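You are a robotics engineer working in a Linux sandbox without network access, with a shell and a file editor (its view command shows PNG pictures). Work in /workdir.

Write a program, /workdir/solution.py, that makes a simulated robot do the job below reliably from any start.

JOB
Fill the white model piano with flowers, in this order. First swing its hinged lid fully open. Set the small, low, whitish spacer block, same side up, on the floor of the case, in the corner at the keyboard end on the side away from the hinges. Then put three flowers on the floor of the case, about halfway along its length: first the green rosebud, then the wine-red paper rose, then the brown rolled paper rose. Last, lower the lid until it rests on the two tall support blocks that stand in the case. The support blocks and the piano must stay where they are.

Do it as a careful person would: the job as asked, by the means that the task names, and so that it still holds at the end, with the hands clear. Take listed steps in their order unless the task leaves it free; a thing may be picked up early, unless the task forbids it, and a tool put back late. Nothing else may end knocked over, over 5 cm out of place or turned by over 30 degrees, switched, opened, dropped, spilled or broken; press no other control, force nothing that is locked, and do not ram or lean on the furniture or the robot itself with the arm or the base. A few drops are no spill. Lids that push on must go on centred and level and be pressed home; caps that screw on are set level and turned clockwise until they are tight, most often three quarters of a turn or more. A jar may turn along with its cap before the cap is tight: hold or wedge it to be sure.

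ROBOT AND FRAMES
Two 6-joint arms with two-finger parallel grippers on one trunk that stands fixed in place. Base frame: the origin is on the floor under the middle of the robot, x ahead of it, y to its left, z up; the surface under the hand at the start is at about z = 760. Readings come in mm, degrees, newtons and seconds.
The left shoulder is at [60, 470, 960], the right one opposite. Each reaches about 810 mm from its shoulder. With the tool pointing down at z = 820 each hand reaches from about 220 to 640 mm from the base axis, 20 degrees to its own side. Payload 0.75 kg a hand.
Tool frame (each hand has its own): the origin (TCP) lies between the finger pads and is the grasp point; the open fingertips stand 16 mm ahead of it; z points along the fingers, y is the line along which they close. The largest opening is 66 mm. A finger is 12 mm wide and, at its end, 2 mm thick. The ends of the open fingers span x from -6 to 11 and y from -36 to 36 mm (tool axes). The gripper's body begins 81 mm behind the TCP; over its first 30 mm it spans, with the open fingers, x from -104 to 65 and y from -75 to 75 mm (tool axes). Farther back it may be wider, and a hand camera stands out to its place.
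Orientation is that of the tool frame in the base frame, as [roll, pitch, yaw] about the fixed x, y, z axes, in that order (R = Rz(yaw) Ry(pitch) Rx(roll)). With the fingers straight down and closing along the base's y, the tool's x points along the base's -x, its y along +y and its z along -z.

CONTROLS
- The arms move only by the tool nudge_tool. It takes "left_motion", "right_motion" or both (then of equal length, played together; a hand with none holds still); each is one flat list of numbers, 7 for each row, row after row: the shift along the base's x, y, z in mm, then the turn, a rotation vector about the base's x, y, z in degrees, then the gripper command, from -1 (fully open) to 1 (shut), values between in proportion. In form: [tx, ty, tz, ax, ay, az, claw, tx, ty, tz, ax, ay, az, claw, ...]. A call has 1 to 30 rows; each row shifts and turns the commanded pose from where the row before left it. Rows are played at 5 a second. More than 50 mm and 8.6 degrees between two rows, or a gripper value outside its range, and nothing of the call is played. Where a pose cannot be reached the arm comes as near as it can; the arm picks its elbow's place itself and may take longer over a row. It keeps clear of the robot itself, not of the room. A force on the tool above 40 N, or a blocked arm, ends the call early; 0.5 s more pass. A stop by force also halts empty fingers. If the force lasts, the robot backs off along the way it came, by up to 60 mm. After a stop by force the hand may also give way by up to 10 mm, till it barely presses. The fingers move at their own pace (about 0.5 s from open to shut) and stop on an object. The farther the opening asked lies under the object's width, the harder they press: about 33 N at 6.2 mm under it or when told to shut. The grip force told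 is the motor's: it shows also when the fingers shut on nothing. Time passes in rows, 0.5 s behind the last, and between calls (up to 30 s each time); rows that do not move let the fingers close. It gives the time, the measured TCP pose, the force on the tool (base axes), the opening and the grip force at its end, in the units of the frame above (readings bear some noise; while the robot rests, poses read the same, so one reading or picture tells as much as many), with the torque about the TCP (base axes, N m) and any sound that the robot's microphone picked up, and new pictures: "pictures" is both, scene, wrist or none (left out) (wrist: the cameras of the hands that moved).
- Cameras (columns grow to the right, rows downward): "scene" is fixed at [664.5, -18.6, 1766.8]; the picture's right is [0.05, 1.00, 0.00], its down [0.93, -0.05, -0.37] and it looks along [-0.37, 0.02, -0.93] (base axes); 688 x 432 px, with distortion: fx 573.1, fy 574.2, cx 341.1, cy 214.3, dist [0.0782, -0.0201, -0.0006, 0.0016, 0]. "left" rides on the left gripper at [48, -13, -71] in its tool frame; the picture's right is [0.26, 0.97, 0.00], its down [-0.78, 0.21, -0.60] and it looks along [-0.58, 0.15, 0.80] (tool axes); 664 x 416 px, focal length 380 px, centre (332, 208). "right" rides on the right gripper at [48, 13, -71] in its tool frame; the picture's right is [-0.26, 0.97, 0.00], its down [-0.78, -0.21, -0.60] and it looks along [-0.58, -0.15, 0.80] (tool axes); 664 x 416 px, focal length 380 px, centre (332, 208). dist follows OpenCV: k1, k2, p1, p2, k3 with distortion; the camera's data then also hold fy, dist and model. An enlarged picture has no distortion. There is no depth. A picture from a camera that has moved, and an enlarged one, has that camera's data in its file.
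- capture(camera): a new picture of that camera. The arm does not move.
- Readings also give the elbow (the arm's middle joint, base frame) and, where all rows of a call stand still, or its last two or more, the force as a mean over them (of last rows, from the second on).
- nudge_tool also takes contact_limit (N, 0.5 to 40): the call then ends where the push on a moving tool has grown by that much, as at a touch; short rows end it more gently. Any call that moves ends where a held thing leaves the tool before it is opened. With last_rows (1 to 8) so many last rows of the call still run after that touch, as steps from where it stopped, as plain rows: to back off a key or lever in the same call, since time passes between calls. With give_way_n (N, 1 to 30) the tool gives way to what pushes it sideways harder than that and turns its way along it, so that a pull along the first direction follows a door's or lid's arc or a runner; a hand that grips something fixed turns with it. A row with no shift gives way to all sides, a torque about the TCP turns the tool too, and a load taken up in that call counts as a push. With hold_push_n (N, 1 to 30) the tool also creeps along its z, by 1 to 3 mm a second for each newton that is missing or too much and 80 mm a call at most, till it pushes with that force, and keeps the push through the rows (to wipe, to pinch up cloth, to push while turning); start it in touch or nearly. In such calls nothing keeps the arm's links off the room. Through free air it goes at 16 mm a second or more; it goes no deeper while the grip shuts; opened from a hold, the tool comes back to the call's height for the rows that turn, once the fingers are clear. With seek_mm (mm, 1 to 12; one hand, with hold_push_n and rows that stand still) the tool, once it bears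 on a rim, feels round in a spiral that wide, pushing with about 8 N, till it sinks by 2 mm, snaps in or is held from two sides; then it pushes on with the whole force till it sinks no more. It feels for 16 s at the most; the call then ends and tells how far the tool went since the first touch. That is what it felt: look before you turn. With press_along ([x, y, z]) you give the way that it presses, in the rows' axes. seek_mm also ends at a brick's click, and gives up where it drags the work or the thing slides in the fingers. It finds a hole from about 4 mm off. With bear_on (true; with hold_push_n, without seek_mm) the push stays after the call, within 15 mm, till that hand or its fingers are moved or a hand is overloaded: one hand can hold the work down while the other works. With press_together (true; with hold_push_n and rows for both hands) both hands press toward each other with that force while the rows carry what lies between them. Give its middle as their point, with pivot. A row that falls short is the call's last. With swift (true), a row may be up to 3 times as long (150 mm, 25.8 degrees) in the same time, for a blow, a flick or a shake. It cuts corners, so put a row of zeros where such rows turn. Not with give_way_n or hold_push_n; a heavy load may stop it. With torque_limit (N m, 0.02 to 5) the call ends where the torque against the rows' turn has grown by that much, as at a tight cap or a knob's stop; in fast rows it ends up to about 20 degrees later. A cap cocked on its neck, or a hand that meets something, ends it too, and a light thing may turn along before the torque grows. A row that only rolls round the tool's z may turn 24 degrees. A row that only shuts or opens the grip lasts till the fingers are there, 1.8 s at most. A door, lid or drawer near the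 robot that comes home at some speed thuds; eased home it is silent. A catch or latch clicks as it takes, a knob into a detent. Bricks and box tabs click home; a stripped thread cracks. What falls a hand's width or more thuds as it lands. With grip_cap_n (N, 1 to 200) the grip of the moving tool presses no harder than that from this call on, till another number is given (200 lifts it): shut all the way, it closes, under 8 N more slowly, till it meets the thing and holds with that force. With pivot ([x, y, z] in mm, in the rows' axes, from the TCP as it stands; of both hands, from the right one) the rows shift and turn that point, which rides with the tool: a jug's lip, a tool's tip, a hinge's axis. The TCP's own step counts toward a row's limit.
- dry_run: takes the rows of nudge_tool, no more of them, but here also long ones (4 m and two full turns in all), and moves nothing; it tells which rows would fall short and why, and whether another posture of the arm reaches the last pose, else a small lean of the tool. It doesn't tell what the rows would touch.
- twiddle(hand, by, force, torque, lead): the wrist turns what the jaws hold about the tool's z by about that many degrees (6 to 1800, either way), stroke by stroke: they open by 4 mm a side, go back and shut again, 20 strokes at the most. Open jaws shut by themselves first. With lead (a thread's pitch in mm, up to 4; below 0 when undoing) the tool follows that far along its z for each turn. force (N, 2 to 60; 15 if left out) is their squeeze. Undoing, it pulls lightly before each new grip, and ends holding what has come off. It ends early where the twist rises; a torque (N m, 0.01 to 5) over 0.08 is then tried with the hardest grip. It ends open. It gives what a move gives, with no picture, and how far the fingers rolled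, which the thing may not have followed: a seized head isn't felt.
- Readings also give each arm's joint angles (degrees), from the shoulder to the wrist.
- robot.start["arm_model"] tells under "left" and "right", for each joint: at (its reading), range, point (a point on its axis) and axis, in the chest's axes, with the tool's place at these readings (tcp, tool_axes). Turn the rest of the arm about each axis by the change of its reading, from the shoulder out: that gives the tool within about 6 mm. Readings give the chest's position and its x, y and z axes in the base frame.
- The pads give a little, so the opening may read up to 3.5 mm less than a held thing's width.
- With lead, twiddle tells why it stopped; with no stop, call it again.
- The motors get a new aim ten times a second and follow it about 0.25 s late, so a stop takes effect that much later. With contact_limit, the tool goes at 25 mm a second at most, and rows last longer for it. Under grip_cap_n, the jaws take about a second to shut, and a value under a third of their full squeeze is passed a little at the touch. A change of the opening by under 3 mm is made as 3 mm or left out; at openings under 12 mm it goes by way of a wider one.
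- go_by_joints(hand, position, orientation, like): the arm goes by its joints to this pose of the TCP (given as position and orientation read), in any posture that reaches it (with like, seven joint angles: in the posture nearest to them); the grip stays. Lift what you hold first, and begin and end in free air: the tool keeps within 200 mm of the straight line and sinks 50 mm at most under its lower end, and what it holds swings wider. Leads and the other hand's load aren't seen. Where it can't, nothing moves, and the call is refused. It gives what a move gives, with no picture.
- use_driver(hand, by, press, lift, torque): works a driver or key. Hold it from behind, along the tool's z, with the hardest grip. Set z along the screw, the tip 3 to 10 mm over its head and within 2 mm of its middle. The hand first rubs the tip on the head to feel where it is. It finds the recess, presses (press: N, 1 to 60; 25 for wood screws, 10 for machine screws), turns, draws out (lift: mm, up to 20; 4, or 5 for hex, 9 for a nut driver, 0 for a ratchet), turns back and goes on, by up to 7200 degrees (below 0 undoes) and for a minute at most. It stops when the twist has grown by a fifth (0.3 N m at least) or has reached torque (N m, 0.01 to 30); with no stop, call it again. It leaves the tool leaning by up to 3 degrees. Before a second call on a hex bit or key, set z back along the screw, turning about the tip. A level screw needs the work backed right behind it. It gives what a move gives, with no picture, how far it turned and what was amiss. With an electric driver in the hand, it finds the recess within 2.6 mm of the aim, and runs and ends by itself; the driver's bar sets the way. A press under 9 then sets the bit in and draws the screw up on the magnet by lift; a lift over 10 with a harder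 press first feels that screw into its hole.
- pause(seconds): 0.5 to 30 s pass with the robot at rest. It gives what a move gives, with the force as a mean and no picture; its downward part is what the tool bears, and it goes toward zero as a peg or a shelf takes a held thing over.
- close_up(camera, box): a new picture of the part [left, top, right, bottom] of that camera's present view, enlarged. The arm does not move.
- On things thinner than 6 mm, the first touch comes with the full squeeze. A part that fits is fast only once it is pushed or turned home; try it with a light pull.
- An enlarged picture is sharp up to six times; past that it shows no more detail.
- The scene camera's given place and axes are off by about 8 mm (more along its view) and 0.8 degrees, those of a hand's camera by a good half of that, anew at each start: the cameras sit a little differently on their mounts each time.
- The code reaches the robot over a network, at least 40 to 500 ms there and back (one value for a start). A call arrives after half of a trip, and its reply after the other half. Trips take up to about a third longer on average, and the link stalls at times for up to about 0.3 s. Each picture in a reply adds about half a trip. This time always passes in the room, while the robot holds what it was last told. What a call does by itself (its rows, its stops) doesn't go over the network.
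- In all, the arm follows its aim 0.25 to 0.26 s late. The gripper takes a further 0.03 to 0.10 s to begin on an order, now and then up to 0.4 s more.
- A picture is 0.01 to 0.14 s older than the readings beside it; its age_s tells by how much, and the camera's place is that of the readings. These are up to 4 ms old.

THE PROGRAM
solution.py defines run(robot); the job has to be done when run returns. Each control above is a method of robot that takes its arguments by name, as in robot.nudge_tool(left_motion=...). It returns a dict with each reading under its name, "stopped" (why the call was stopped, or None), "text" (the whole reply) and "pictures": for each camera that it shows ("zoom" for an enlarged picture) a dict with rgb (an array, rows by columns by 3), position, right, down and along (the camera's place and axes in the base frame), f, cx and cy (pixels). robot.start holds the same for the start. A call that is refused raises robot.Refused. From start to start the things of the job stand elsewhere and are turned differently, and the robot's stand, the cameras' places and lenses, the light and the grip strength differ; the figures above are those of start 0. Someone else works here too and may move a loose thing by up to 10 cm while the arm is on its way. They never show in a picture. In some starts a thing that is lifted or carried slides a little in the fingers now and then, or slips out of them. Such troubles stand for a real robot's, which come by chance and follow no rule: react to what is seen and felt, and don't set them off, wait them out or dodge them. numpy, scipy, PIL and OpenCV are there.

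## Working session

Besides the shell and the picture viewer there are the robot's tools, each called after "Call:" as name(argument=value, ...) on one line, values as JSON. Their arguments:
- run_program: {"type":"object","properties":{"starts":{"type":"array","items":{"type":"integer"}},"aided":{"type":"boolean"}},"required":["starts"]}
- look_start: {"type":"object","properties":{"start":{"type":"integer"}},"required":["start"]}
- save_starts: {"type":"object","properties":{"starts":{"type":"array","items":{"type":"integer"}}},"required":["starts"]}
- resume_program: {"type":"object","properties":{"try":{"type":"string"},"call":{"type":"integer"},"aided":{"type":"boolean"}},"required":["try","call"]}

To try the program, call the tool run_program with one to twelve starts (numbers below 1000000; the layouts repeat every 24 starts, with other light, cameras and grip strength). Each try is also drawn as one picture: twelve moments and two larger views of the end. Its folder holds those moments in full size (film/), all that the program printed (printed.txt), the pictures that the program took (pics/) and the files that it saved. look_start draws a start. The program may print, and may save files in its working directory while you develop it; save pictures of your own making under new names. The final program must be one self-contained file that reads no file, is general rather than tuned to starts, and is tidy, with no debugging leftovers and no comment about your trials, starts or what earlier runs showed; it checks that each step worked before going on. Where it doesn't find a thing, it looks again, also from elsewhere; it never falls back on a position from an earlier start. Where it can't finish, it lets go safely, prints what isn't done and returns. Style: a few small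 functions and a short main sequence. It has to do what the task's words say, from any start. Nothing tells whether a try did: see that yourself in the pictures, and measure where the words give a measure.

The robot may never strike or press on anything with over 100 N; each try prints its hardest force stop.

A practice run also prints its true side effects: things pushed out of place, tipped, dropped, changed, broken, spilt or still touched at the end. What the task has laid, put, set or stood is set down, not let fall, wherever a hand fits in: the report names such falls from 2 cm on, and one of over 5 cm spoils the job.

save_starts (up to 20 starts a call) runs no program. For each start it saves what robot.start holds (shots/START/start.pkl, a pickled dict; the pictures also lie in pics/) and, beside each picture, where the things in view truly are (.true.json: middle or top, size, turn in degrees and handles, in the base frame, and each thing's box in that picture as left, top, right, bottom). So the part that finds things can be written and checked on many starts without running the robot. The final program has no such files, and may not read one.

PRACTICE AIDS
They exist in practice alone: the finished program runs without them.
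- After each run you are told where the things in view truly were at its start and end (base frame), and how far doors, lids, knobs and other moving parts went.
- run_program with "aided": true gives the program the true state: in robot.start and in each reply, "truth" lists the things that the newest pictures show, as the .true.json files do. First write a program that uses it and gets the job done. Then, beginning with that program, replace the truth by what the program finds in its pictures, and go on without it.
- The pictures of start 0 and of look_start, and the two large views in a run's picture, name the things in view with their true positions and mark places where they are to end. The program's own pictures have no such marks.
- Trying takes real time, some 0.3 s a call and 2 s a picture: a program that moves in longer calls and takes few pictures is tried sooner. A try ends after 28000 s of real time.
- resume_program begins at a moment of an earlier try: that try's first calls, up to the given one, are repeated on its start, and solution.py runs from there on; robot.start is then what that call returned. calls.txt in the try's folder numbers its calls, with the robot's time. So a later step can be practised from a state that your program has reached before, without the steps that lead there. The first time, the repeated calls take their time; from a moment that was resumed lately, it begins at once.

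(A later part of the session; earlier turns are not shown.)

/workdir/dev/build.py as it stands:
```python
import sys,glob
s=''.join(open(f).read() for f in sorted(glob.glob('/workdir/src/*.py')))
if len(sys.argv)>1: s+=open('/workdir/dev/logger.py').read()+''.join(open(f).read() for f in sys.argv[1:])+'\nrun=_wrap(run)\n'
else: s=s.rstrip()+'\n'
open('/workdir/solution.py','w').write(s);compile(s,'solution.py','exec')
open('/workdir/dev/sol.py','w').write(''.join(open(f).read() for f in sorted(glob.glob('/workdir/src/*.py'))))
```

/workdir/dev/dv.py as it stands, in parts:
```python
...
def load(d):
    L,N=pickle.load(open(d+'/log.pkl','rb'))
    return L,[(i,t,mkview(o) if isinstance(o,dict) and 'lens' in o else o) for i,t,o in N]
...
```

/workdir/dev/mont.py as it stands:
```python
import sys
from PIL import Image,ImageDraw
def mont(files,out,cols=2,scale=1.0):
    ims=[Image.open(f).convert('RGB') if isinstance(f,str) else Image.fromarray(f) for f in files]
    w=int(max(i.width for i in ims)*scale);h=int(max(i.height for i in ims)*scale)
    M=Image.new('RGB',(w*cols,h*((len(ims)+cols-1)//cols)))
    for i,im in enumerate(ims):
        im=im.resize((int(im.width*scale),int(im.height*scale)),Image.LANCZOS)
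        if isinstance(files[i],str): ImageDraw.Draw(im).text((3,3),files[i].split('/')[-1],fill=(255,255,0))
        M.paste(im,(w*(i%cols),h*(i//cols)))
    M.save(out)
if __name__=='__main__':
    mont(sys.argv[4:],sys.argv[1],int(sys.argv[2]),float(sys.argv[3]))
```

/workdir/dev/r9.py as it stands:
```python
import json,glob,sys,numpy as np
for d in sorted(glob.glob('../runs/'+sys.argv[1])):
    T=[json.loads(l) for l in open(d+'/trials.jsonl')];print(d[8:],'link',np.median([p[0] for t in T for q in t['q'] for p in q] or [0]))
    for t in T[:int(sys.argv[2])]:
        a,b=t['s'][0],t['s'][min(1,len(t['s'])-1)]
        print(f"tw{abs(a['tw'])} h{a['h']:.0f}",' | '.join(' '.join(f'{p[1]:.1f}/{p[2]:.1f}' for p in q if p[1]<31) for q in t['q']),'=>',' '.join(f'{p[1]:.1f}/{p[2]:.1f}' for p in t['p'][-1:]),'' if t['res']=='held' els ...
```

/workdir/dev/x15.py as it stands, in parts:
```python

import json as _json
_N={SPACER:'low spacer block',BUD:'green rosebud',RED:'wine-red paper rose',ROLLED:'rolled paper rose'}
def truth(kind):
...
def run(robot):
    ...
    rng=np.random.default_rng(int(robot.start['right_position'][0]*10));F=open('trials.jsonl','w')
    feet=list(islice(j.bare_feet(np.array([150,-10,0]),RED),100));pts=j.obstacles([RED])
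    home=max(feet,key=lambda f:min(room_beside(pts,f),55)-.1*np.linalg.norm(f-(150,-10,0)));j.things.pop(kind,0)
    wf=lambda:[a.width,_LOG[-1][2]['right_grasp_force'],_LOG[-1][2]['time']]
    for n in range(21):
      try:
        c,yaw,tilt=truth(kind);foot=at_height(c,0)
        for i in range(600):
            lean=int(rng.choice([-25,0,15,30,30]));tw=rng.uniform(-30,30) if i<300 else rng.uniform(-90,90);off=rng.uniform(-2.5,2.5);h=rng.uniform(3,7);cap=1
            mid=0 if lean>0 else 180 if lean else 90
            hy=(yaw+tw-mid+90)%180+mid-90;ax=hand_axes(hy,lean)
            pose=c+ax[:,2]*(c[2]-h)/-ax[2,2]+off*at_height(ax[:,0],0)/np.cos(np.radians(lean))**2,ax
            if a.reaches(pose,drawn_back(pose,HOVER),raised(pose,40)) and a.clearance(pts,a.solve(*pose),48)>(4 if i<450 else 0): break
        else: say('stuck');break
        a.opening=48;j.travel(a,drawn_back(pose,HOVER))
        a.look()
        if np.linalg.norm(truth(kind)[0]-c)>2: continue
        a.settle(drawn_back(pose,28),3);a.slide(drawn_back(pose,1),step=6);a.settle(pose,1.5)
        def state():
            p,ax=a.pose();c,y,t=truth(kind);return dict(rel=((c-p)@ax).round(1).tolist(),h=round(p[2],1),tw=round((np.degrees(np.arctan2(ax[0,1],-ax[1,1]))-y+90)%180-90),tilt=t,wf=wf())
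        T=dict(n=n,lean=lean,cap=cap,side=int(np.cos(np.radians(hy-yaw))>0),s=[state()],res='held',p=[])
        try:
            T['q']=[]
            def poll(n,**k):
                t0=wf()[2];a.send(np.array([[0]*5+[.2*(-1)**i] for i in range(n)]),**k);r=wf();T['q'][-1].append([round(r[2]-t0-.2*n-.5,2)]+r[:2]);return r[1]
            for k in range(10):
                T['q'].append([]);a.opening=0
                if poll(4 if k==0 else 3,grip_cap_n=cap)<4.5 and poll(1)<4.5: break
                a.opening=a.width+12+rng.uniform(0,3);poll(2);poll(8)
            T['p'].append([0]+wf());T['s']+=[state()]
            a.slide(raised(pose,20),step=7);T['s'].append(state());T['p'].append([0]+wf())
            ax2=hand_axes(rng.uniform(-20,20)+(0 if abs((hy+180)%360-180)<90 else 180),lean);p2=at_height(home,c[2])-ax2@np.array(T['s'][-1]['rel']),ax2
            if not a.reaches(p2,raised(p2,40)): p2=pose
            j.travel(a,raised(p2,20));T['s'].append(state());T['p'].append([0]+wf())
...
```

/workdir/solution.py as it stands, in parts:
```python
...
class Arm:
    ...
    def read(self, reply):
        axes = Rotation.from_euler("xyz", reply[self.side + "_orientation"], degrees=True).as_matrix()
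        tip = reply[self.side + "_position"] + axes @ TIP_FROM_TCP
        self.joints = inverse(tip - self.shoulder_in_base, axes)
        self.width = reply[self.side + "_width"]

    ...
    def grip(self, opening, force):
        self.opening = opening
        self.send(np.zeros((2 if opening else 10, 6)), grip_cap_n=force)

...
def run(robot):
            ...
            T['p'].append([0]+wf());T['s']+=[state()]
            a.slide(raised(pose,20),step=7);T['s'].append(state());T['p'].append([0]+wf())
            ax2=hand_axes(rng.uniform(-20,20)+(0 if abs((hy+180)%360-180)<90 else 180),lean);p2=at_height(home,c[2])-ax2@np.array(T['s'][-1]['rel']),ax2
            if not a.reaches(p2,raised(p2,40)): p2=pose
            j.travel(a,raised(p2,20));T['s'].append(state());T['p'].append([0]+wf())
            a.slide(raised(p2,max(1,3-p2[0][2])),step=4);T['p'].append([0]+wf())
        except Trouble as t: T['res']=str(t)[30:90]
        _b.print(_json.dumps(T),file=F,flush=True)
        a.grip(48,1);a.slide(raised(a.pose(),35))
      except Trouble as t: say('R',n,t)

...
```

Call:
run_program(starts=[61,66,29,28], aided=true)

```text
start 61: the program ran to its end; ended at 681 s after 283 calls; force stops 0; side effects: rose wine broken; picture: runs/040_start61/film.png
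truly, at the start (base frame, mm): piano lid middle [499.0, -68.0, 873.0], turned to 11.9 degrees (shut 12.0, open 96.0); low spacer block middle [434.0, -204.0, 768.0], turned -72.0 degrees; piano case front corner top [415.0, -68.0, 835.0], turned -135.0 degrees; green rosebud middle [330.0, -89.0, 773.0], turned 175.0 degrees; piano case top [513.0, -57.0, 835.0], turned -135.0 degrees; wine-red paper rose middle [380.0, -134.0, 774.0], turned 150.0 degrees; rolled paper rose middle [484.0, 109.0, 768.0], turned -99.0 degrees; model piano middle [488.0, -78.0, 808.0], turned -135.0 degrees; tall support block middle [530.0, -124.0, 853.0], turned -135.0 degrees
truly, at the end (base frame, mm): piano lid middle [499.0, -68.0, 872.0], turned to 11.9 degrees (shut 12.0, open 96.0); low spacer block middle [434.0, -204.0, 768.0], turned -72.0 degrees; green rosebud middle [330.0, -89.0, 773.0], turned 175.0 degrees; piano case top [513.0, -57.0, 835.0], turned -135.0 degrees; wine-red paper rose middle [364.0, -180.0, 774.0], turned 126.0 degrees; rolled paper rose middle [484.0, 109.0, 768.0], turned -99.0 degrees; model piano middle [488.0, -78.0, 808.0], turned -135.0 degrees; tall support block middle [530.0, -124.0, 853.0], turned -135.0 degrees; sanding block middle [530.0, -361.0, 775.0], turned -45.0 degrees; wooden craft stick middle [682.0, -109.0, 761.0], turned -49.0 degrees; large wooden heart middle [741.0, -261.0, 761.0], turned -130.0 degrees
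truly, parts that move: piano lid turns from 12 (shut) to 96 (open) degrees: 11.9 at the start, 11.5 to 11.9 on the way, 11.9 at the end

start 66: the program ran to its end; ended at 487 s after 286 calls; force stops 0; side effects: none; picture: runs/040_start66/film.png
truly, at the start (base frame, mm): piano lid middle [499.0, -68.0, 873.0], turned to 11.9 degrees (shut 12.0, open 96.0); low spacer block middle [444.0, -185.0, 768.0], turned 27.0 degrees; piano case front corner top [415.0, -68.0, 835.0], turned -135.0 degrees; green rosebud middle [311.0, -24.0, 773.0], turned -125.0 degrees; piano case top [513.0, -57.0, 835.0], turned -135.0 degrees; wine-red paper rose middle [359.0, -154.0, 774.0], turned 131.0 degrees; rolled paper rose middle [503.0, 159.0, 768.0], turned -149.0 degrees; tall support block middle [530.0, -124.0, 853.0], turned -135.0 degrees; model piano middle [488.0, -78.0, 808.0], turned -135.0 degrees; sanding block middle [530.0, -361.0, 775.0], turned -45.0 degrees
truly, at the end (base frame, mm): piano lid middle [499.0, -68.0, 873.0], turned to 11.9 degrees (shut 12.0, open 96.0); low spacer block middle [444.0, -185.0, 768.0], turned 27.0 degrees; piano case front corner top [415.0, -68.0, 835.0], turned -135.0 degrees; green rosebud middle [311.0, -24.0, 773.0], turned -125.0 degrees; piano case top [513.0, -57.0, 835.0], turned -135.0 degrees; wine-red paper rose middle [391.0, -137.0, 774.0], turned 82.0 degrees; rolled paper rose middle [503.0, 159.0, 768.0], turned -149.0 degrees; model piano middle [488.0, -78.0, 808.0], turned -135.0 degrees; tall support block middle [530.0, -124.0, 853.0], turned -135.0 degrees; sanding block middle [530.0, -361.0, 775.0], turned -45.0 degrees; wooden craft stick middle [682.0, -110.0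, 761.0], turned -49.0 degrees; large wooden heart middle [741.0, -261.0, 761.0], turned -130.0 degrees; art brush middle [682.0, -407.0, 765.0], turned -45.0 degrees; art brush middle [701.0, -387.0, 765.0], turned -45.0 degrees; art brush middle [721.0, -368.0, 765.0], turned -45.0 degrees; sponge middle [647.0, -484.0, 776.0]
truly, parts that move: piano lid turns from 12 (shut) to 96 (open) degrees: 11.9 at the start, 11.9 to 11.9 on the way, 11.9 at the end

start 29: the program ran to its end; ended at 652 s after 293 calls; force stops 0; side effects: rose wine broken; picture: runs/040_start29/film.png
truly, at the start (base frame, mm): piano lid middle [534.0, -33.0, 873.0], turned to 11.9 degrees (shut 12.0, open 96.0); low spacer block middle [485.0, -165.0, 768.0], turned 101.0 degrees; piano case front corner top [450.0, -32.0, 835.0], turned -135.0 degrees; green rosebud middle [368.0, -47.0, 773.0], turned 15.0 degrees; piano case top [549.0, -22.0, 835.0], turned -135.0 degrees; wine-red paper rose middle [441.0, -124.0, 774.0], turned 103.0 degrees; rolled paper rose middle [578.0, 168.0, 768.0], turned 41.0 degrees; tall support block middle [480.0, -3.0, 853.0], turned -135.0 degrees; tall support block middle [566.0, -88.0, 853.0], turned -135.0 degrees; model piano middle [523.0, -42.0, 808.0], turned -135.0 degrees
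truly, at the end (base frame, mm): piano lid middle [534.0, -33.0, 873.0], turned to 11.9 degrees (shut 12.0, open 96.0); low spacer block middle [485.0, -165.0, 768.0], turned 101.0 degrees; piano case front corner top [450.0, -32.0, 835.0], turned -135.0 degrees; green rosebud middle [368.0, -47.0, 773.0], turned 15.0 degrees; piano case top [549.0, -22.0, 835.0], turned -135.0 degrees; wine-red paper rose middle [396.0, -137.0, 774.0], turned -177.0 degrees; rolled paper rose middle [578.0, 168.0, 768.0], turned 41.0 degrees; tall support block middle [480.0, -3.0, 853.0], turned -135.0 degrees; model piano middle [523.0, -42.0, 808.0], turned -135.0 degrees; sanding block middle [566.0, -325.0, 775.0], turned -45.0 degrees; wooden craft stick middle [718.0, -74.0, 761.0], turned -49.0 degrees; large wooden heart middle [777.0, -225.0, 761.0], turned -130.0 degrees; art brush middle [717.0, -372.0, 765.0], turned -45.0 degrees; art brush middle [737.0, -352.0, 765.0], turned -45.0 degrees; art brush middle [757.0, -332.0, 765.0], turned -45.0 degrees; sponge middle [682.0, -449.0, 776.0]
truly, parts that move: piano lid turns from 12 (shut) to 96 (open) degrees: 11.9 at the start, 11.9 to 11.9 on the way, 11.9 at the end

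start 28: the program ran to its end; ended at 599 s after 332 calls; force stops 0; side effects: rose wine broken; picture: runs/040_start28/film.png
truly, at the start (base frame, mm): piano lid middle [499.0, -68.0, 873.0], turned to 11.9 degrees (shut 12.0, open 96.0); low spacer block middle [452.0, -214.0, 768.0], turned -113.0 degrees; green rosebud middle [337.0, -132.0, 773.0], turned 62.0 degrees; piano case top [513.0, -57.0, 835.0], turned -135.0 degrees; wine-red paper rose middle [417.0, -167.0, 774.0], turned 135.0 degrees; rolled paper rose middle [591.0, 191.0, 768.0], turned -53.0 degrees; tall support block middle [445.0, -38.0, 853.0], turned -135.0 degrees; tall support block middle [530.0, -124.0, 853.0], turned -135.0 degrees; model piano middle [488.0, -78.0, 808.0], turned -135.0 degrees; sanding block middle [530.0, -361.0, 775.0], turned -45.0 degrees
truly, at the end (base frame, mm): piano lid middle [499.0, -68.0, 873.0], turned to 11.9 degrees (shut 12.0, open 96.0); low spacer block middle [452.0, -214.0, 768.0], turned -113.0 degrees; green rosebud middle [337.0, -132.0, 773.0], turned 62.0 degrees; piano case top [513.0, -57.0, 835.0], turned -135.0 degrees; wine-red paper rose middle [422.0, -129.0, 774.0], turned 149.0 degrees; rolled paper rose middle [591.0, 191.0, 768.0], turned -53.0 degrees; model piano middle [488.0, -78.0, 808.0], turned -135.0 degrees; tall support block middle [445.0, -38.0, 853.0], turned -135.0 degrees; sanding block middle [530.0, -361.0, 775.0], turned -45.0 degrees; wooden craft stick middle [682.0, -110.0, 761.0], turned -49.0 degrees; glass mixing mat middle [800.0, 3.0, 762.0], turned -135.0 degrees; pen cap middle [851.0, -201.0, 765.0], turned 135.0 degrees
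truly, parts that move: piano lid turns from 12 (shut) to 96 (open) degrees: 11.9 at the start, 11.9 to 11.9 on the way, 11.9 at the end
```

```bash
cd /workdir/dev; python3 r9.py '040*' 14 | cut -c1-130
```

```text
040_start28 link 0.2
tw27 h6 27.4/4.6 | 27.8/0.1 20.3/9.2 | 20.2/7.7 | 21.8/8.0 | 23.4/1.9 22.9/1.5 => 22.9/0.5 
tw23 h8 29.0/0.1 21.0/9.0 | 24.5/1.7 24.2/0.3 => 24.2/0.3 pped in row 7 (right hand
tw15 h8 24.6/3.5 23.7/0.6 => 23.7/0.7 
tw20 h6 25.8/0.2 20.5/9.8 | 23.7/0.6 19.8/9.4 | 23.7/1.2 18.6/0.9 => 16.2/3.0 
tw19 h5 26.6/1.3 20.6/9.9 | 24.2/7.1 | 24.2/3.3 23.2/0.2 => 23.2/0.9 
tw28 h5 26.9/2.1 21.9/5.4 | 25.6/1.5 21.9/1.4 => 22.1/1.3 
tw30 h6 30.2/0.1 24.6/1.0 => 24.6/1.0 pped in row 5 (right hand
tw20 h6 27.4/0.1 24.5/0.9 => 20.8/1.8 
tw12 h8 24.5/5.0 | 25.0/6.7 | 24.6/1.7 21.8/0.3 => 21.9/1.1 
tw25 h8 24.6/4.7 | 24.8/1.9 21.9/1.0 => 20.2/2.3 
tw20 h6 29.1/0.0 23.8/1.2 => 23.8/1.5 
tw10 h8 28.8/0.1 23.2/1.3 => 21.0/1.0 
tw7 h6 26.6/2.2 19.5/1.3 => 20.2/2.6 
tw23 h6 29.1/0.0 21.3/10.0 | 26.2/1.3 19.5/0.4 => 18.9/3.0 
040_start29 link 0.4
tw0 h7 26.9/3.5 25.5/1.0 => 25.5/1.0 pped in row 4 (right hand
tw29 h8 26.2/1.1 20.6/1.5 => 21.0/2.2 
tw24 h5 29.0/0.1 22.0/8.6 | 25.5/1.0 24.5/0.5 => 24.5/0.5 pped in row 5 (right hand
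tw19 h8 29.0/0.0 21.3/8.1 | 24.1/2.7 23.8/0.6 => 23.8/0.6 
tw19 h8 24.1/4.5 | 28.7/0.1 22.4/1.1 => 22.4/1.0 
tw20 h6 29.4/0.1 23.8/0.9 => 23.8/0.6 
tw27 h8 26.9/0.0 21.7/3.2 => 21.3/1.9 
tw17 h7 30.4/0.0 21.0/1.4 => 18.5/3.1 
tw2 h5 29.4/0.0 23.4/0.9 => 19.2/2.4 
tw30 h6 29.4/0.0 23.4/0.6 => 18.5/1.1 
tw30 h6 29.4/0.0 19.6/8.6 | 25.5/0.5 18.9/8.4 | 24.8/0.2 17.8/2.6 => 17.8/3.5 
tw22 h6 30.1/0.1 24.1/0.3 => 24.1/0.3 pped in row 5 (right hand
tw2 h4 28.7/0.0 23.1/0.2 => 23.1/0.3 
tw22 h4 29.0/0.2 23.4/1.1 => 23.4/1.1 pped in row 5 (right hand
040_start61 link 0.6
tw12 h5 29.4/0.0 26.2/0.6 => 26.2/0.6 
tw3 h8 26.9/1.9 22.6/2.3 => 22.7/2.4 
tw0 h7 29.0/0.1 21.8/1.9 => 21.6/2.3 
tw29 h6 28.6/0.0 21.1/2.5 => 21.4/2.1 
tw3 h8 29.4/0.0 23.8/1.1 => 23.8/1.1 pped in row 7 (right hand
tw11 h8 28.6/0.0 23.0/1.3 => 23.0/0.6 
tw19 h3 29.0/0.0 26.2/0.6 => 26.2/0.8 
tw28 h8 29.1/0.0 21.0/9.1 | 24.6/1.4 24.3/0.4 => 24.3/0.4 pped in row 2 (right hand
tw12 h6 27.2/1.8 23.7/1.3 => 23.7/1.9 
tw25 h7 28.6/0.0 25.9/0.8 => 22.9/0.6 
tw15 h5 29.4/0.1 26.6/1.3 => 26.6/1.3 pped in row 7 (right hand
tw27 h4 29.1/0.1 26.2/1.4 => 26.2/0.3 
tw22 h6 29.3/0.1 19.7/9.5 | 22.2/1.8 22.1/0.6 => 22.1/0.1 
tw9 h4 29.0/0.1 22.1/0.2 => 21.8/2.1 
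040_start66 link 0.1
tw23 h5 28.8/0.1 26.4/0.3 => 21.2/2.0 
tw22 h4 29.2/0.0 26.4/0.4 => 20.8/2.9 
tw20 h7 26.8/2.0 26.4/0.8 => 20.8/2.1 
tw28 h5 30.0/0.1 24.4/1.2 => 24.4/0.1 
tw22 h7 29.2/0.0 26.4/0.7 => 26.4/0.7 pped in row 4 (right hand
tw15 h6 29.2/0.1 26.0/0.7 => 22.0/0.7 
tw22 h7 26.4/1.0 => 26.4/1.0 pped in row 5 (right hand
tw10 h5 29.6/0.0 26.8/0.6 => 22.4/2.3 
tw22 h6 29.2/0.0 26.4/0.8 => 20.8/2.6 
tw21 h4 29.6/0.1 25.6/0.7 => 25.6/0.7 pped in row 4 (right hand
tw19 h5 30.0/0.0 23.2/8.8 | 26.0/3.3 25.2/0.9 => 25.2/0.9 pped in row 6 (right hand
tw1 h7 29.2/0.0 26.4/0.7 => 22.0/1.7 
tw7 h6 28.8/0.1 26.4/0.3 => 26.4/0.3 pped in row 7 (right hand
tw18 h6 27.6/0.2 24.8/0.8 => 24.4/0.5 
```

```bash
cd /workdir/dev
sed -n '/def run/,$p' x9.py | cut -c1-200 | tail -22; echo ------; sed -n '/def run/,$p' x10.py | cut -c1-200; cut -c1-200 ../runs/026*/out.txt | head -40
```

```text
            p,ax=a.pose();c,y,t=truth(kind);return dict(rel=((c-p)@ax).round(1).tolist(),h=round(p[2],1),tw=round((np.degrees(np.arctan2(ax[0,1],-ax[1,1]))-y+90)%180-90),tilt=t,wf=wf())
        T=dict(n=n,lean=lean,cap=cap,floor=floor,side=int(np.cos(np.radians(hy-yaw))>0),s=[state()],res='held')
        try:
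            T['p']=[]
            for op in range(27,14,-1):
                r=robot.nudge_tool(right_motion=[0]*6+[1-2*(op+6)/66]+[0]*6+[1-2*op/66],grip_cap_n=4);a.read(r);a.opening=op;T['p'].append([op]+wf())
                if r['right_grasp_force']>2.5: break
            T['s'].append(state())
            if cap: a.opening=0;a.send(np.zeros((1,6)),grip_cap_n=cap)
            else: a.send(np.zeros((1,6)))
            T['s'].append(state())
            for _ in range(2): a.send(np.zeros((1,6)));T['s'].append(state())
            a.slide(raised(pose,12),step=7);T['s'].append(state())
            y2=(rng.uniform(-25,25)+(hy-truth(kind)[1]+90)%180-90)+(0 if abs((hy+180)%360-180)<90 else 180)
            ax2=hand_axes(y2,lean);p2=at_height(home,c[2])-ax2@np.array(T['s'][-1]['rel']),ax2
            if not a.reaches(p2,raised(p2,40)): p2=pose
            a.slide(raised(p2,12),step=4);T['s'].append(state())
            a.slide(raised(p2,max(1,3-p2[0][2])),step=4)
        except Trouble as t: T['res']=str(t)[30:90]
        _b.print(_json.dumps(T),file=F,flush=True)
        a.grip(48,4);a.slide(raised(a.pose(),35))
      except Trouble as t: say('R',n,t)
------
def run(robot):
    j=Job(robot);j.survey();a=j.main;j.use(a);rng=np.random.default_rng(1);F=open('trials.jsonl','w')
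    g=j.close_in(a,SPACER,goal_feet(SPACER)) if 0 else None
    j.lid=96;g=plan_grasp(a,j.obstacles([SPACER]),j.things[SPACER],goal_feet(SPACER));j.lid=12
    a.opening=g.opening;j.travel(a,drawn_back(g.pose,HOVER));a.look();a.settle(drawn_back(g.pose,28),2.5);a.slide(drawn_back(g.pose,1),step=6);a.settle(g.pose,1.3)
    a.grip(0,10);a.grip(0,10);W=a.width;say('W',W)
    say(robot.dry_run(right_motion=[0]*6+[1]).keys(),robot.capture(camera='right').keys())
    a.grip(0,200);say('full',a.width,_LOG[-1][2]['right_grasp_force'])
    def order(op,n,**k):
        out=[];t0=_LOG[-1][2]['time']
        for i in range(n):
            r=robot.nudge_tool(right_motion=[0]*5+[.3*(-1)**i,1-2*op/66],**k) if i==0 or i==n-1 and n%2==0 else robot.pause(seconds=.5)
            out.append([round(r['time']-t0,1),r['right_width'],r['right_grasp_force']])
        return out
    for n in range(12):
        for name in('cap1','cap4','cap6','cap12','pos','poscap','pos+cap','cap4near'):
            w0=W+rng.uniform(4,12);u=rng.uniform(-1,3)
            try:
                a.grip(40);a.grip(W+rng.uniform(1,2.5) if name=='cap4near' else w0);w0=a.width
                if name[0]=='c': r=order(0,6,grip_cap_n=int(name[3:].replace('near','')))
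                elif name=='pos': r=order(W-u,4)
                elif name=='poscap': r=order(W-u,6,grip_cap_n=4)
                else: r=order(W+.2,2)+order(0,4,grip_cap_n=4)
                _b.print(_json.dumps([name,w0,round(W-u,1),r]),file=F,flush=True)
            except Trouble as t: say(name,t)
    a.grip(40);a.slide(raised(a.pose(),35))
[1]   move right 9 to [ 360.  -441.8 1099.9] err [ 0.3  1.3 -0.6] q [  6. -10.  90.  -0.  99.   6.] F [8.0, 0.7, 6.5] w 66.0
[2]   move left 14 to [ 360.   441.8 1099.9] err [ 0.2 -0.4 -0.4] q [ -6. -10.  90.   0.  99.  -6.] F [-0.9, -0.8, -0.1] w 66.0
[16]   look right True cam surprise [11.1 11.8 -6.5] tip [191.8 -65.6 330.9] moved [ 4.6  7.3 -6.4] res [-0. -0.  0.]
[17]   move right 8 to [165.  30. 200.] err [-0.2  2.6 -1.3] q [37. 14. 87. -2. 83.  4.] F [1.7, 1.6, -0.6] w 66.0
[18]   look right True cam surprise [ 2.3 -1.1  0.3] tip [167.   31.9 199.1] moved [ 2.3 -0.7  0.3] res [-0.   0.1  0. ]
[19]   move right 7 to [165.  30. 160.] err [ 0.8 -1.4 -0.5] q [37. 16. 92. -2. 75. 49.] F [2.6, 1.9, -0.4] w 66.0
[20]   look right True cam surprise [3.2 4.2 0. ] tip [170.1  30.3 159.6] moved [4.3 1.7 0. ] res [-0.2 -0.4 -0.1]
[22]   move right 30 to [129.   49.3  50.4] err [ 0.1 -0.6 -0.4] q [  36.   29.   95.   -3.   54. -158.] F [-5.7, -2.6, -2.2] w 48.0
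[23]   look right True cam surprise [ 0.7 -0.7 -0.5] tip [129.6  48.   49.5] moved [ 0.5 -0.8 -0.5] res [-0.  0.  0.]
[24]   move right 2 to [127.7  50.   33.4] err [-0.1 -0.1 -0.1] q [  36.   31.   95.   -4.   52. -158.] F [-5.1, -2.8, -1.7] w 48.0
[25]   move right 5 to [125.6  51.    6.5] err [-0.4 -0.  -0.1] q [  36.   35.   95.   -4.   49. -158.] F [3.8, 2.4, -2.3] w 48.0
[27] W 27.8
[28] TEXT ['every row is in reach']
[29] dict_keys(['stopped', 'text', 'every row is in reach', 'truth', 'pictures']) dict_keys(['stopped', 'text', 'taken', 'truth', 'pictures'])
[30] full 27.4 32.4
[776]   move right 4 to [121.   53.3  47.7] err [-2.2 -0.   1.7] q [  36.   30.   94.   -3.   54. -159.] F [-5.2, -3.5, -3.1] w 40.1
[776] real 819 cpu 19
```

```bash
cd /workdir/dev; python3 - <<'E'
import json,glob
for d in glob.glob('../runs/026*'):
  T=[json.loads(l) for l in open(d+'/trials.jsonl')]
  for nm in('pos','poscap','pos+cap','cap4near'):
    print(nm)
    for t in sorted([t for t in T if t[0]==nm],key=lambda t:-t[2] if nm in('pos','poscap') else t[1]): print('  ',t[1],t[2] if nm in('pos','poscap') else '',' '.join(f'{w}/{f}' for _,w,f in t[3]))
E
python3 - <<'E'
import json,glob
for d in sorted(glob.glob('/workdir/runs/025*'))[:2]:
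  T=[json.loads(l) for l in open(d+'/trials.jsonl')];print(d)
  for t in T[:6]: print('  ',' '.join(f'{p[0]}:{p[1]}/{p[2]}' for p in t.get('p',[]))[-150:],t['res'][:20])
E
```

```text
pos
   36.0 28.7 28.8/0.0 28.8/0.1 28.8/0.0 28.8/0.1
   33.8 28.5 28.8/0.1 28.8/0.0 28.8/0.0 28.8/0.1
   37.0 27.8 27.4/30.9 27.4/30.9 27.4/31.1 27.4/30.8
   31.9 27.8 27.4/30.8 27.4/31.0 27.4/31.3 27.4/30.9
   36.0 27.7 27.4/31.1 27.4/31.0 27.4/31.1 27.4/30.8
   33.8 27.7 27.4/30.9 27.4/31.0 27.4/31.1 27.4/31.3
   39.8 27.7 27.4/31.4 27.4/30.8 27.4/30.7 27.4/30.8
   36.0 27.3 28.3/4.0 28.3/4.0 28.3/3.8 28.3/4.3
   37.0 26.6 27.8/6.6 28.1/6.8 28.1/6.7 28.1/7.0
   39.8 26.3 28.1/6.3 28.1/6.9 28.1/7.0 28.1/6.9
   36.0 25.7 27.8/9.5 27.8/8.7 27.8/9.2 27.8/9.4
   37.0 25.1 27.8/13.2 27.6/13.0 27.6/12.6 27.6/12.6
poscap
   35.5 28.4 28.6/0.4 28.6/0.3 28.6/0.1 28.6/0.7 28.6/0.5 28.6/0.4
   35.3 28.3 28.3/1.2 28.3/0.5 28.3/1.3 28.3/0.7 28.3/0.9 28.3/0.9
   34.1 28.2 28.3/4.6 28.3/4.0 28.3/3.6 28.3/4.1 28.3/4.0 28.3/4.1
   34.3 27.5 28.3/3.1 28.3/3.3 28.3/2.5 28.3/3.0 28.3/3.1 28.3/2.2
   37.4 27.0 28.3/2.3 28.3/3.2 28.3/3.4 28.3/2.9 28.3/2.8 28.3/3.1
   37.4 26.8 28.3/3.1 28.3/3.3 28.3/3.2 28.3/3.0 28.3/3.5 28.3/3.1
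   37.0 26.7 28.3/3.6 28.3/4.0 28.3/4.4 28.3/3.7 28.3/3.9 28.3/4.3
   37.0 26.6 28.3/3.6 28.3/4.1 28.3/4.5 28.3/4.4 28.3/4.7 28.3/4.3
   32.4 26.2 28.3/3.8 28.3/4.2 28.3/4.1 28.3/4.5 28.3/3.3 28.3/3.8
   33.8 25.7 28.1/3.4 28.3/4.3 28.3/3.4 28.3/4.2 28.3/3.9 28.3/3.7
   33.8 25.7 28.3/4.7 28.3/4.0 28.3/4.8 28.3/4.1 28.3/4.6 28.3/4.3
   39.6 25.3 28.3/4.2 28.3/4.9 28.3/4.8 28.3/4.7 28.3/4.6 28.3/4.6
pos+cap
   33.4  28.6/0.8 28.6/1.0 28.3/3.6 28.3/3.5 28.3/3.3 28.3/3.3
   33.4  27.6/30.8 27.4/30.2 28.1/5.3 28.1/6.0 28.1/5.8 28.1/5.8
   34.3  28.3/0.5 28.3/0.4 28.3/3.1 28.3/2.7 28.3/2.8 28.3/2.5
   34.3  28.3/1.3 28.6/0.9 28.3/3.3 28.3/3.1 28.3/3.3 28.3/3.1
   36.2  28.6/0.7 28.6/0.8 28.3/3.5 28.3/2.9 28.3/3.7 28.3/3.5
   36.2  28.6/1.0 28.6/1.6 28.3/2.9 28.3/2.5 28.3/2.9 28.3/2.7
   36.2  28.3/1.3 28.3/0.8 28.3/2.9 28.3/2.8 28.3/2.6 28.3/3.1
   36.5  27.4/30.3 27.4/29.7 28.1/5.8 28.1/5.3 28.1/5.8 28.1/5.5
   37.2  28.3/1.1 28.6/1.4 28.3/3.6 28.3/3.4 28.3/3.0 28.3/3.2
   37.2  28.3/0.4 28.3/0.5 28.3/3.4 28.3/3.1 28.3/2.9 28.3/3.0
   37.2  28.3/0.7 28.3/1.1 28.3/2.7 28.3/3.0 28.3/3.0 28.3/3.6
   40.3  28.3/1.0 28.3/0.6 28.3/3.2 28.3/3.1 28.3/2.9 28.3/3.0
cap4near
   29.0  28.3/3.4 28.3/4.0 28.3/3.1 28.3/3.3 28.3/3.8 28.3/3.3
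   29.3  28.3/4.2 28.3/4.7 28.3/4.5 28.3/4.1 28.3/4.1 28.3/3.9
   29.3  27.8/3.3 28.3/4.2 28.3/4.2 28.3/4.4 28.3/4.4 28.3/4.1
   30.0  28.1/5.8 28.1/6.3 28.1/6.7 28.1/6.3 28.1/6.2 28.1/6.5
   30.2  28.1/6.0 28.1/6.0 28.1/6.0 28.1/5.4 28.1/6.0 28.1/6.3
   30.2  28.1/6.0 28.1/6.3 28.1/5.7 28.1/6.7 28.1/5.5 28.1/6.2
   30.2  28.1/5.9 28.1/6.2 28.1/6.1 28.1/6.8 28.1/5.6 28.1/5.7
   30.2  28.1/6.7 28.1/6.3 28.1/6.0 28.1/6.3 28.1/5.9 28.1/6.3
   30.2  28.1/6.0 28.1/5.7 28.1/6.1 28.1/6.4 28.1/6.2 28.1/5.9
   30.2  28.1/6.0 28.1/6.1 28.1/5.6 28.1/6.1 28.1/5.8 28.1/5.8
   30.2  28.1/5.6 28.1/6.1 28.1/5.9 28.1/6.4 28.1/5.9 28.1/6.3
   30.2  28.1/6.0 28.1/6.1 28.1/6.1 28.1/5.8 28.1/5.8 28.1/6.1
/workdir/runs/025_start37
   28:27.8/0.0 27:26.9/0.1 26:25.9/0.1 25:25.0/0.6 24:24.2/1.0 23:22.6/0.0 22:21.8/0.4 21:21.1/0.3 20:20.6/1.5 19:19.2/0.4 18:16.3/3.1 held
   28:28.3/0.0 27:27.1/0.0 26:26.4/0.1 25:25.4/0.0 24:24.0/0.1 23:23.0/0.7 22:21.6/0.2 21:21.1/1.0 20:20.4/1.3 19:19.2/2.3 18:18.0/3.0 pped in row 1 (right
   .1/0.0 27:26.9/0.1 26:25.9/0.1 25:25.0/0.0 24:23.8/0.0 23:22.8/0.1 22:21.8/0.1 21:20.9/0.1 20:19.7/0.3 19:19.0/0.9 18:18.2/1.3 17:17.3/0.0 16:15.6/0.0 held
   28:28.6/0.0 27:27.6/0.0 26:26.4/0.0 25:25.4/0.0 24:24.5/0.0 23:23.5/0.1 22:22.3/0.0 21:20.6/0.2 20:19.7/0.0 19:18.7/0.7 18:16.3/2.1 17:15.4/2.6 held
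   28:28.3/0.1 27:27.1/0.0 26:26.2/0.0 25:25.0/0.0 24:24.5/0.0 23:23.3/0.0 22:22.3/0.4 21:21.4/0.3 20:18.0/3.9 held
   .8/0.1 27:26.9/0.0 26:25.9/0.0 25:24.7/0.1 24:23.8/0.0 23:22.8/0.0 22:21.8/0.0 21:20.9/0.1 20:19.7/0.1 19:19.2/0.9 18:18.2/0.1 17:16.8/0.1 16:16.1/1.2 held
/workdir/runs/025_start41
   28:28.2/0.3 27:26.9/1.1 26:25.8/1.3 25:24.8/3.5 pped in row 1 (right
   .9/0.0 27:26.9/0.1 26:25.8/0.1 25:24.8/0.0 24:24.1/0.8 23:23.1/0.8 22:22.1/1.1 21:21.4/0.1 20:20.4/0.0 19:19.4/0.0 18:18.4/0.1 17:17.3/0.1 16:16.0/0.0 held
   .2/0.1 27:26.9/0.0 26:25.8/0.5 25:25.2/1.5 24:24.1/0.3 23:23.1/0.1 22:22.4/0.1 21:20.7/0.1 20:20.4/0.0 19:19.4/0.1 18:18.4/0.0 17:17.3/0.0 16:16.3/0.0 held
   28:28.6/0.0 27:27.5/0.1 26:26.5/0.0 25:25.2/0.1 24:24.1/0.6 23:24.1/0.0 22:22.1/0.0 21:20.1/3.6 held
```

```bash
cd /workdir/runs; ls -d 03[2-6]*; ls 034*/ | head -20; python3 - <<'E'
import json,glob
for d in sorted(glob.glob('/workdir/runs/03[2-5]*')):
  try: T=[json.loads(l) for l in open(d+'/trials.jsonl')]
  except Exception: continue
  print(d[-11:],len(T))
  for t in T[:5]:
    if isinstance(t,dict): print('  ',str([p[:3] if len(p)<5 else p[:4] for p in t.get('p',[])]).replace(' ','')[-130:],t['res'][:12])
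E
```

```text
032_start37
033_start37
034_start29
035_start29
036_start29
036_start37
036_start42
calls.txt
film
film.png
pics
printed.txt
solution.py
032_start37 0
```

```bash
cd /workdir/dev; python3 - <<'E'
s=open('x15.py').read()
i=s.index("            for k in range(10):");j=s.index("            T['p']",i)
s=s[:i]+"""            T['q'].append([]);a.opening=30.5;poll(6,grip_cap_n=CAP)
            for op in (24.3,21.2,18.1):
                T['q'].append([]);a.opening=op;poll(1);poll(1);poll(2)
                if poll(6)>.35: break
"""+s[j:]
s=s.replace("import json as _json","import json as _json\nCAP=200").replace("h=rng.uniform(3,7)","h=rng.uniform(3,5.5)").replace("rng.uniform(-30,30)","rng.uniform(-25,25)")
open('x16.py','w').write(s)
E
cd ..; python3 dev/build.py dev/x16.py; python3 -c "import ast;ast.parse(open('solution.py').read())"
```

```text
(no output)
```

Call:
run_program(starts=[61,29,28], aided=true)

```text
start 61: the program ran to its end; ended at 50 s after 26 calls; force stops 0; side effects: none; picture: runs/041_start61/film.png
truly, at the start (base frame, mm): piano lid middle [499.0, -68.0, 873.0], turned to 11.9 degrees (shut 12.0, open 96.0); low spacer block middle [434.0, -204.0, 768.0], turned -72.0 degrees; piano case front corner top [415.0, -68.0, 835.0], turned -135.0 degrees; green rosebud middle [330.0, -89.0, 773.0], turned 175.0 degrees; piano case top [513.0, -57.0, 835.0], turned -135.0 degrees; wine-red paper rose middle [380.0, -134.0, 774.0], turned 150.0 degrees; rolled paper rose middle [484.0, 109.0, 768.0], turned -99.0 degrees; model piano middle [488.0, -78.0, 808.0], turned -135.0 degrees; tall support block middle [530.0, -124.0, 853.0], turned -135.0 degrees
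truly, at the end (base frame, mm): piano lid middle [499.0, -68.0, 873.0], turned to 11.9 degrees (shut 12.0, open 96.0); low spacer block middle [434.0, -204.0, 768.0], turned -72.0 degrees; green rosebud middle [330.0, -89.0, 773.0], turned 175.0 degrees; piano case top [513.0, -57.0, 835.0], turned -135.0 degrees; wine-red paper rose middle [433.0, -109.0, 774.0], turned 156.0 degrees; rolled paper rose middle [484.0, 109.0, 768.0], turned -99.0 degrees; model piano middle [488.0, -78.0, 808.0], turned -135.0 degrees; sanding block middle [530.0, -361.0, 775.0], turned -45.0 degrees
truly, parts that move: piano lid turns from 12 (shut) to 96 (open) degrees: 11.9 at the start, 11.9 to 11.9 on the way, 11.9 at the end

start 29: the program ran to its end; ended at 588 s after 297 calls; force stops 0; side effects: rose wine broken; picture: runs/041_start29/film.png
truly, at the start (base frame, mm): piano lid middle [534.0, -33.0, 873.0], turned to 11.9 degrees (shut 12.0, open 96.0); low spacer block middle [485.0, -165.0, 768.0], turned 101.0 degrees; piano case front corner top [450.0, -32.0, 835.0], turned -135.0 degrees; green rosebud middle [368.0, -47.0, 773.0], turned 15.0 degrees; piano case top [549.0, -22.0, 835.0], turned -135.0 degrees; wine-red paper rose middle [441.0, -124.0, 774.0], turned 103.0 degrees; rolled paper rose middle [578.0, 168.0, 768.0], turned 41.0 degrees; tall support block middle [480.0, -3.0, 853.0], turned -135.0 degrees; tall support block middle [566.0, -88.0, 853.0], turned -135.0 degrees; model piano middle [523.0, -42.0, 808.0], turned -135.0 degrees
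truly, at the end (base frame, mm): piano lid middle [534.0, -33.0, 873.0], turned to 11.9 degrees (shut 12.0, open 96.0); low spacer block middle [485.0, -168.0, 768.0], turned 107.0 degrees; piano case front corner top [450.0, -32.0, 835.0], turned -135.0 degrees; green rosebud middle [368.0, -47.0, 773.0], turned 15.0 degrees; piano case top [549.0, -22.0, 835.0], turned -135.0 degrees; wine-red paper rose middle [472.0, -133.0, 774.0], turned 49.0 degrees; rolled paper rose middle [578.0, 168.0, 768.0], turned 41.0 degrees; model piano middle [523.0, -42.0, 808.0], turned -135.0 degrees; tall support block middle [480.0, -3.0, 853.0], turned -135.0 degrees; sanding block middle [566.0, -325.0, 775.0], turned -45.0 degrees; wooden craft stick middle [718.0, -74.0, 761.0], turned -49.0 degrees; large wooden heart middle [777.0, -225.0, 761.0], turned -130.0 degrees; art brush middle [717.0, -372.0, 765.0], turned -45.0 degrees; art brush middle [737.0, -352.0, 765.0], turned -45.0 degrees; art brush middle [757.0, -332.0, 765.0], turned -45.0 degrees; sponge middle [682.0, -449.0, 776.0]
truly, parts that move: piano lid turns from 12 (shut) to 96 (open) degrees: 11.9 at the start, 11.9 to 11.9 on the way, 11.9 at the end

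start 28: the program ran to its end; ended at 619 s after 361 calls; force stops 0; side effects: rose wine broken; picture: runs/041_start28/film.png
truly, at the start (base frame, mm): piano lid middle [499.0, -68.0, 873.0], turned to 11.9 degrees (shut 12.0, open 96.0); low spacer block middle [452.0, -214.0, 768.0], turned -113.0 degrees; green rosebud middle [337.0, -132.0, 773.0], turned 62.0 degrees; piano case top [513.0, -57.0, 835.0], turned -135.0 degrees; wine-red paper rose middle [417.0, -167.0, 774.0], turned 135.0 degrees; rolled paper rose middle [591.0, 191.0, 768.0], turned -53.0 degrees; tall support block middle [445.0, -38.0, 853.0], turned -135.0 degrees; tall support block middle [530.0, -124.0, 853.0], turned -135.0 degrees; model piano middle [488.0, -78.0, 808.0], turned -135.0 degrees; sanding block middle [530.0, -361.0, 775.0], turned -45.0 degrees
truly, at the end (base frame, mm): piano lid middle [499.0, -68.0, 873.0], turned to 11.9 degrees (shut 12.0, open 96.0); low spacer block middle [452.0, -214.0, 768.0], turned -113.0 degrees; green rosebud middle [337.0, -132.0, 773.0], turned 62.0 degrees; piano case top [513.0, -57.0, 835.0], turned -135.0 degrees; wine-red paper rose middle [393.0, -170.0, 774.0], turned 73.0 degrees; rolled paper rose middle [591.0, 191.0, 768.0], turned -53.0 degrees; model piano middle [488.0, -78.0, 808.0], turned -135.0 degrees; tall support block middle [445.0, -38.0, 853.0], turned -135.0 degrees; tall support block middle [530.0, -124.0, 853.0], turned -135.0 degrees; sanding block middle [530.0, -361.0, 775.0], turned -45.0 degrees; wooden craft stick middle [682.0, -110.0, 761.0], turned -49.0 degrees; large wooden heart middle [741.0, -261.0, 761.0], turned -130.0 degrees; art brush middle [701.0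, -387.0, 765.0], turned -45.0 degrees; glass mixing mat middle [800.0, 3.0, 762.0], turned -135.0 degrees
truly, parts that move: piano lid turns from 12 (shut) to 96 (open) degrees: 11.9 at the start, 11.9 to 11.9 on the way, 11.9 at the end
```

```bash
cd /workdir/dev; sed -i 's/if p\[1\]<31/if p[1]<29.5/' r9.py; python3 r9.py '041*' 12 | cut -c1-140
```

```text
041_start28 link 0.2
tw53 h4  |  =>  pped in row 1 (right hand
tw25 h5  |  =>  pped in row 1 (right hand
tw22 h4  | 19.4/14.6 24.5/0.0 24.5/0.4 24.5/0.7 => 24.5/0.8 
tw22 h5  | 24.6/0.6 24.6/0.6 24.6/0.8 24.6/0.0 |  =>  pped in row 1 (right hand
tw24 h7  | 24.5/0.0 24.5/0.0 24.5/0.0 24.5/0.2 |  =>  pped in row 1 (right hand
tw24 h6  | 24.3/0.1 24.3/0.0 24.3/0.1 24.3/0.1 |  =>  pped in row 1 (right hand
tw21 h6  | 24.2/0.1 24.2/0.1 24.2/0.1 24.2/0.0 |  =>  pped in row 1 (right hand
tw19 h6  | 24.0/0.1 24.0/0.1 24.0/0.1 24.0/0.1 | 21.1/0.4 21.1/0.8 21.1/0.6 21.1/0.5 => 21.1/0.1 
tw20 h5  | 24.2/0.1 24.2/0.0 24.2/0.1 24.2/0.2 | 21.3/0.3 21.3/0.3 21.3/0.7 21.3/0.8 => 21.3/0.9 
tw22 h6  | 24.3/0.0 24.3/0.1 24.3/0.1 24.3/0.1 | 21.4/0.4 21.4/0.5 21.4/0.6 21.4/0.1 |  =>  pped in row 1 (right hand
tw13 h4  | 24.5/0.0 24.5/0.0 24.5/0.1 24.5/0.1 | 21.4/0.1 21.6/0.5 21.6/0.3 21.6/0.9 => 21.0/0.0 
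tw20 h3  | 24.3/0.7 24.3/1.1 24.3/0.4 24.2/0.1 |  =>  pped in row 1 (right hand
041_start29 link 0.4
tw0 h6  |  =>  pped in row 1 (right hand
tw4 h6  | 24.1/0.1 24.1/0.2 24.1/0.1 24.1/0.1 | 21.3/0.0 21.3/0.0 21.3/0.1 21.3/0.1 | 18.2/0.1 18.2/0.0 18.2/0.0 18.2/0.1 => 18.2/0.0 
tw80 h6  |  =>  pped in row 1 (right hand
tw71 h5  =>  pped in row 4 (right hand
tw23 h3  | 24.5/1.1 =>  pped in row 1 (right hand
tw30 h4  |  =>  pped in row 1 (right hand
tw51 h7  | 24.1/0.1 24.1/0.2 24.1/0.4 24.1/0.6 => 24.1/0.1 
tw15 h6  |  =>  pped in row 1 (right hand
tw14 h6  | 24.5/1.2 =>  pped in row 1 (right hand
tw6 h6  |  =>  pped in row 1 (right hand
tw15 h5  |  =>  pped in row 1 (right hand
tw18 h6  | 24.5/1.4 24.5/0.7 24.5/0.6 24.5/0.3 |  =>  pped in row 1 (right hand
041_start61 link 0.0
```

```bash
cd /workdir/dev; cat dv.py | head -20; python3 - <<'E'
import pickle
L=pickle.load(open('../runs/040_start29/log.pkl','rb'))
L=L if isinstance(L,list) else L[0]
seen=set()
for l in L:
    for t in (l[2].get('truth') or []):
        if t['name']=='wine-red paper rose':
            k=str({a:b for a,b in t.items() if a not in('centre','yaw','tilt','box','boxes')})[:200]
            if k not in seen and len(seen)<8: seen.add(k);print(k)
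print(t.keys())
E
```

```text
import sys,pickle,json,time,glob
from sol import *
from mont import mont
np.set_printoptions(suppress=True,linewidth=200,precision=1)
def mkview(d):
    v=View.__new__(View);v.__dict__.update(d);return v
def load(d):
    L,N=pickle.load(open(d+'/log.pkl','rb'))
    return L,[(i,t,mkview(o) if isinstance(o,dict) and 'lens' in o else o) for i,t,o in N]
def grid(im,x0,y0,px,step=20):
    im=im.copy()
    for x in range(int(np.ceil(x0/step))*step,int(x0+im.shape[1]*px),step):
        k=int((x-x0)/px);im[::5,k]=(0,255,255);cv2.putText(im,str(x),(k+1,10),0,.35,(255,255,0))
    for y in range(int(np.ceil(y0/step))*step,int(y0+im.shape[0]*px),step):
        k=int((y-y0)/px);im[k,::5]=(0,255,255);cv2.putText(im,str(y),(1,k-1),0,.35,(255,255,0))
    return im
{'name': 'wine-red paper rose', 'size': [29.0, 39.0, 28.0], 'foot_top_z': [760.0, 788.0]}
{'name': 'wine-red paper rose', 'size': [29.0, 39.0, 28.0], 'foot_top_z': [761.0, 788.0]}
{'name': 'wine-red paper rose', 'size': [29.0, 39.0, 28.0], 'foot_top_z': [777.0, 805.0]}
{'name': 'wine-red paper rose', 'size': [29.0, 39.0, 28.0], 'foot_top_z': [764.0, 792.0]}
{'name': 'wine-red paper rose', 'size': [29.0, 39.0, 28.0], 'foot_top_z': [775.0, 803.0]}
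{'name': 'wine-red paper rose', 'size': [29.0, 39.0, 28.0], 'foot_top_z': [780.0, 808.0]}
{'name': 'wine-red paper rose', 'size': [29.0, 39.0, 28.0], 'foot_top_z': [763.0, 791.0]}
{'name': 'wine-red paper rose', 'size': [29.0, 39.0, 28.0], 'foot_top_z': [774.0, 802.0]}
dict_keys(['name', 'centre', 'corners', 'top_z'])
```

```bash
cd /workdir/dev; python3 - <<'E'
s=open('x16.py').read()
i=s.index("            T['q'].append([]);a.opening=30.5");j=s.index("            T['p']",i)
s=s[:i]+"""            T['q'].append([]);a.opening=0;poll(7,grip_cap_n=cap);poll(1);poll(1);poll(4)
"""+s[j:]
s=s.replace("cap=1\n","cap=2.5\n").replace("a.grip(48,1)","a.grip(48,cap)")
open('x17.py','w').write(s)
E
cd ..; python3 dev/build.py dev/x17.py; grep -c "cap=2.5" solution.py
```

```text
1
```

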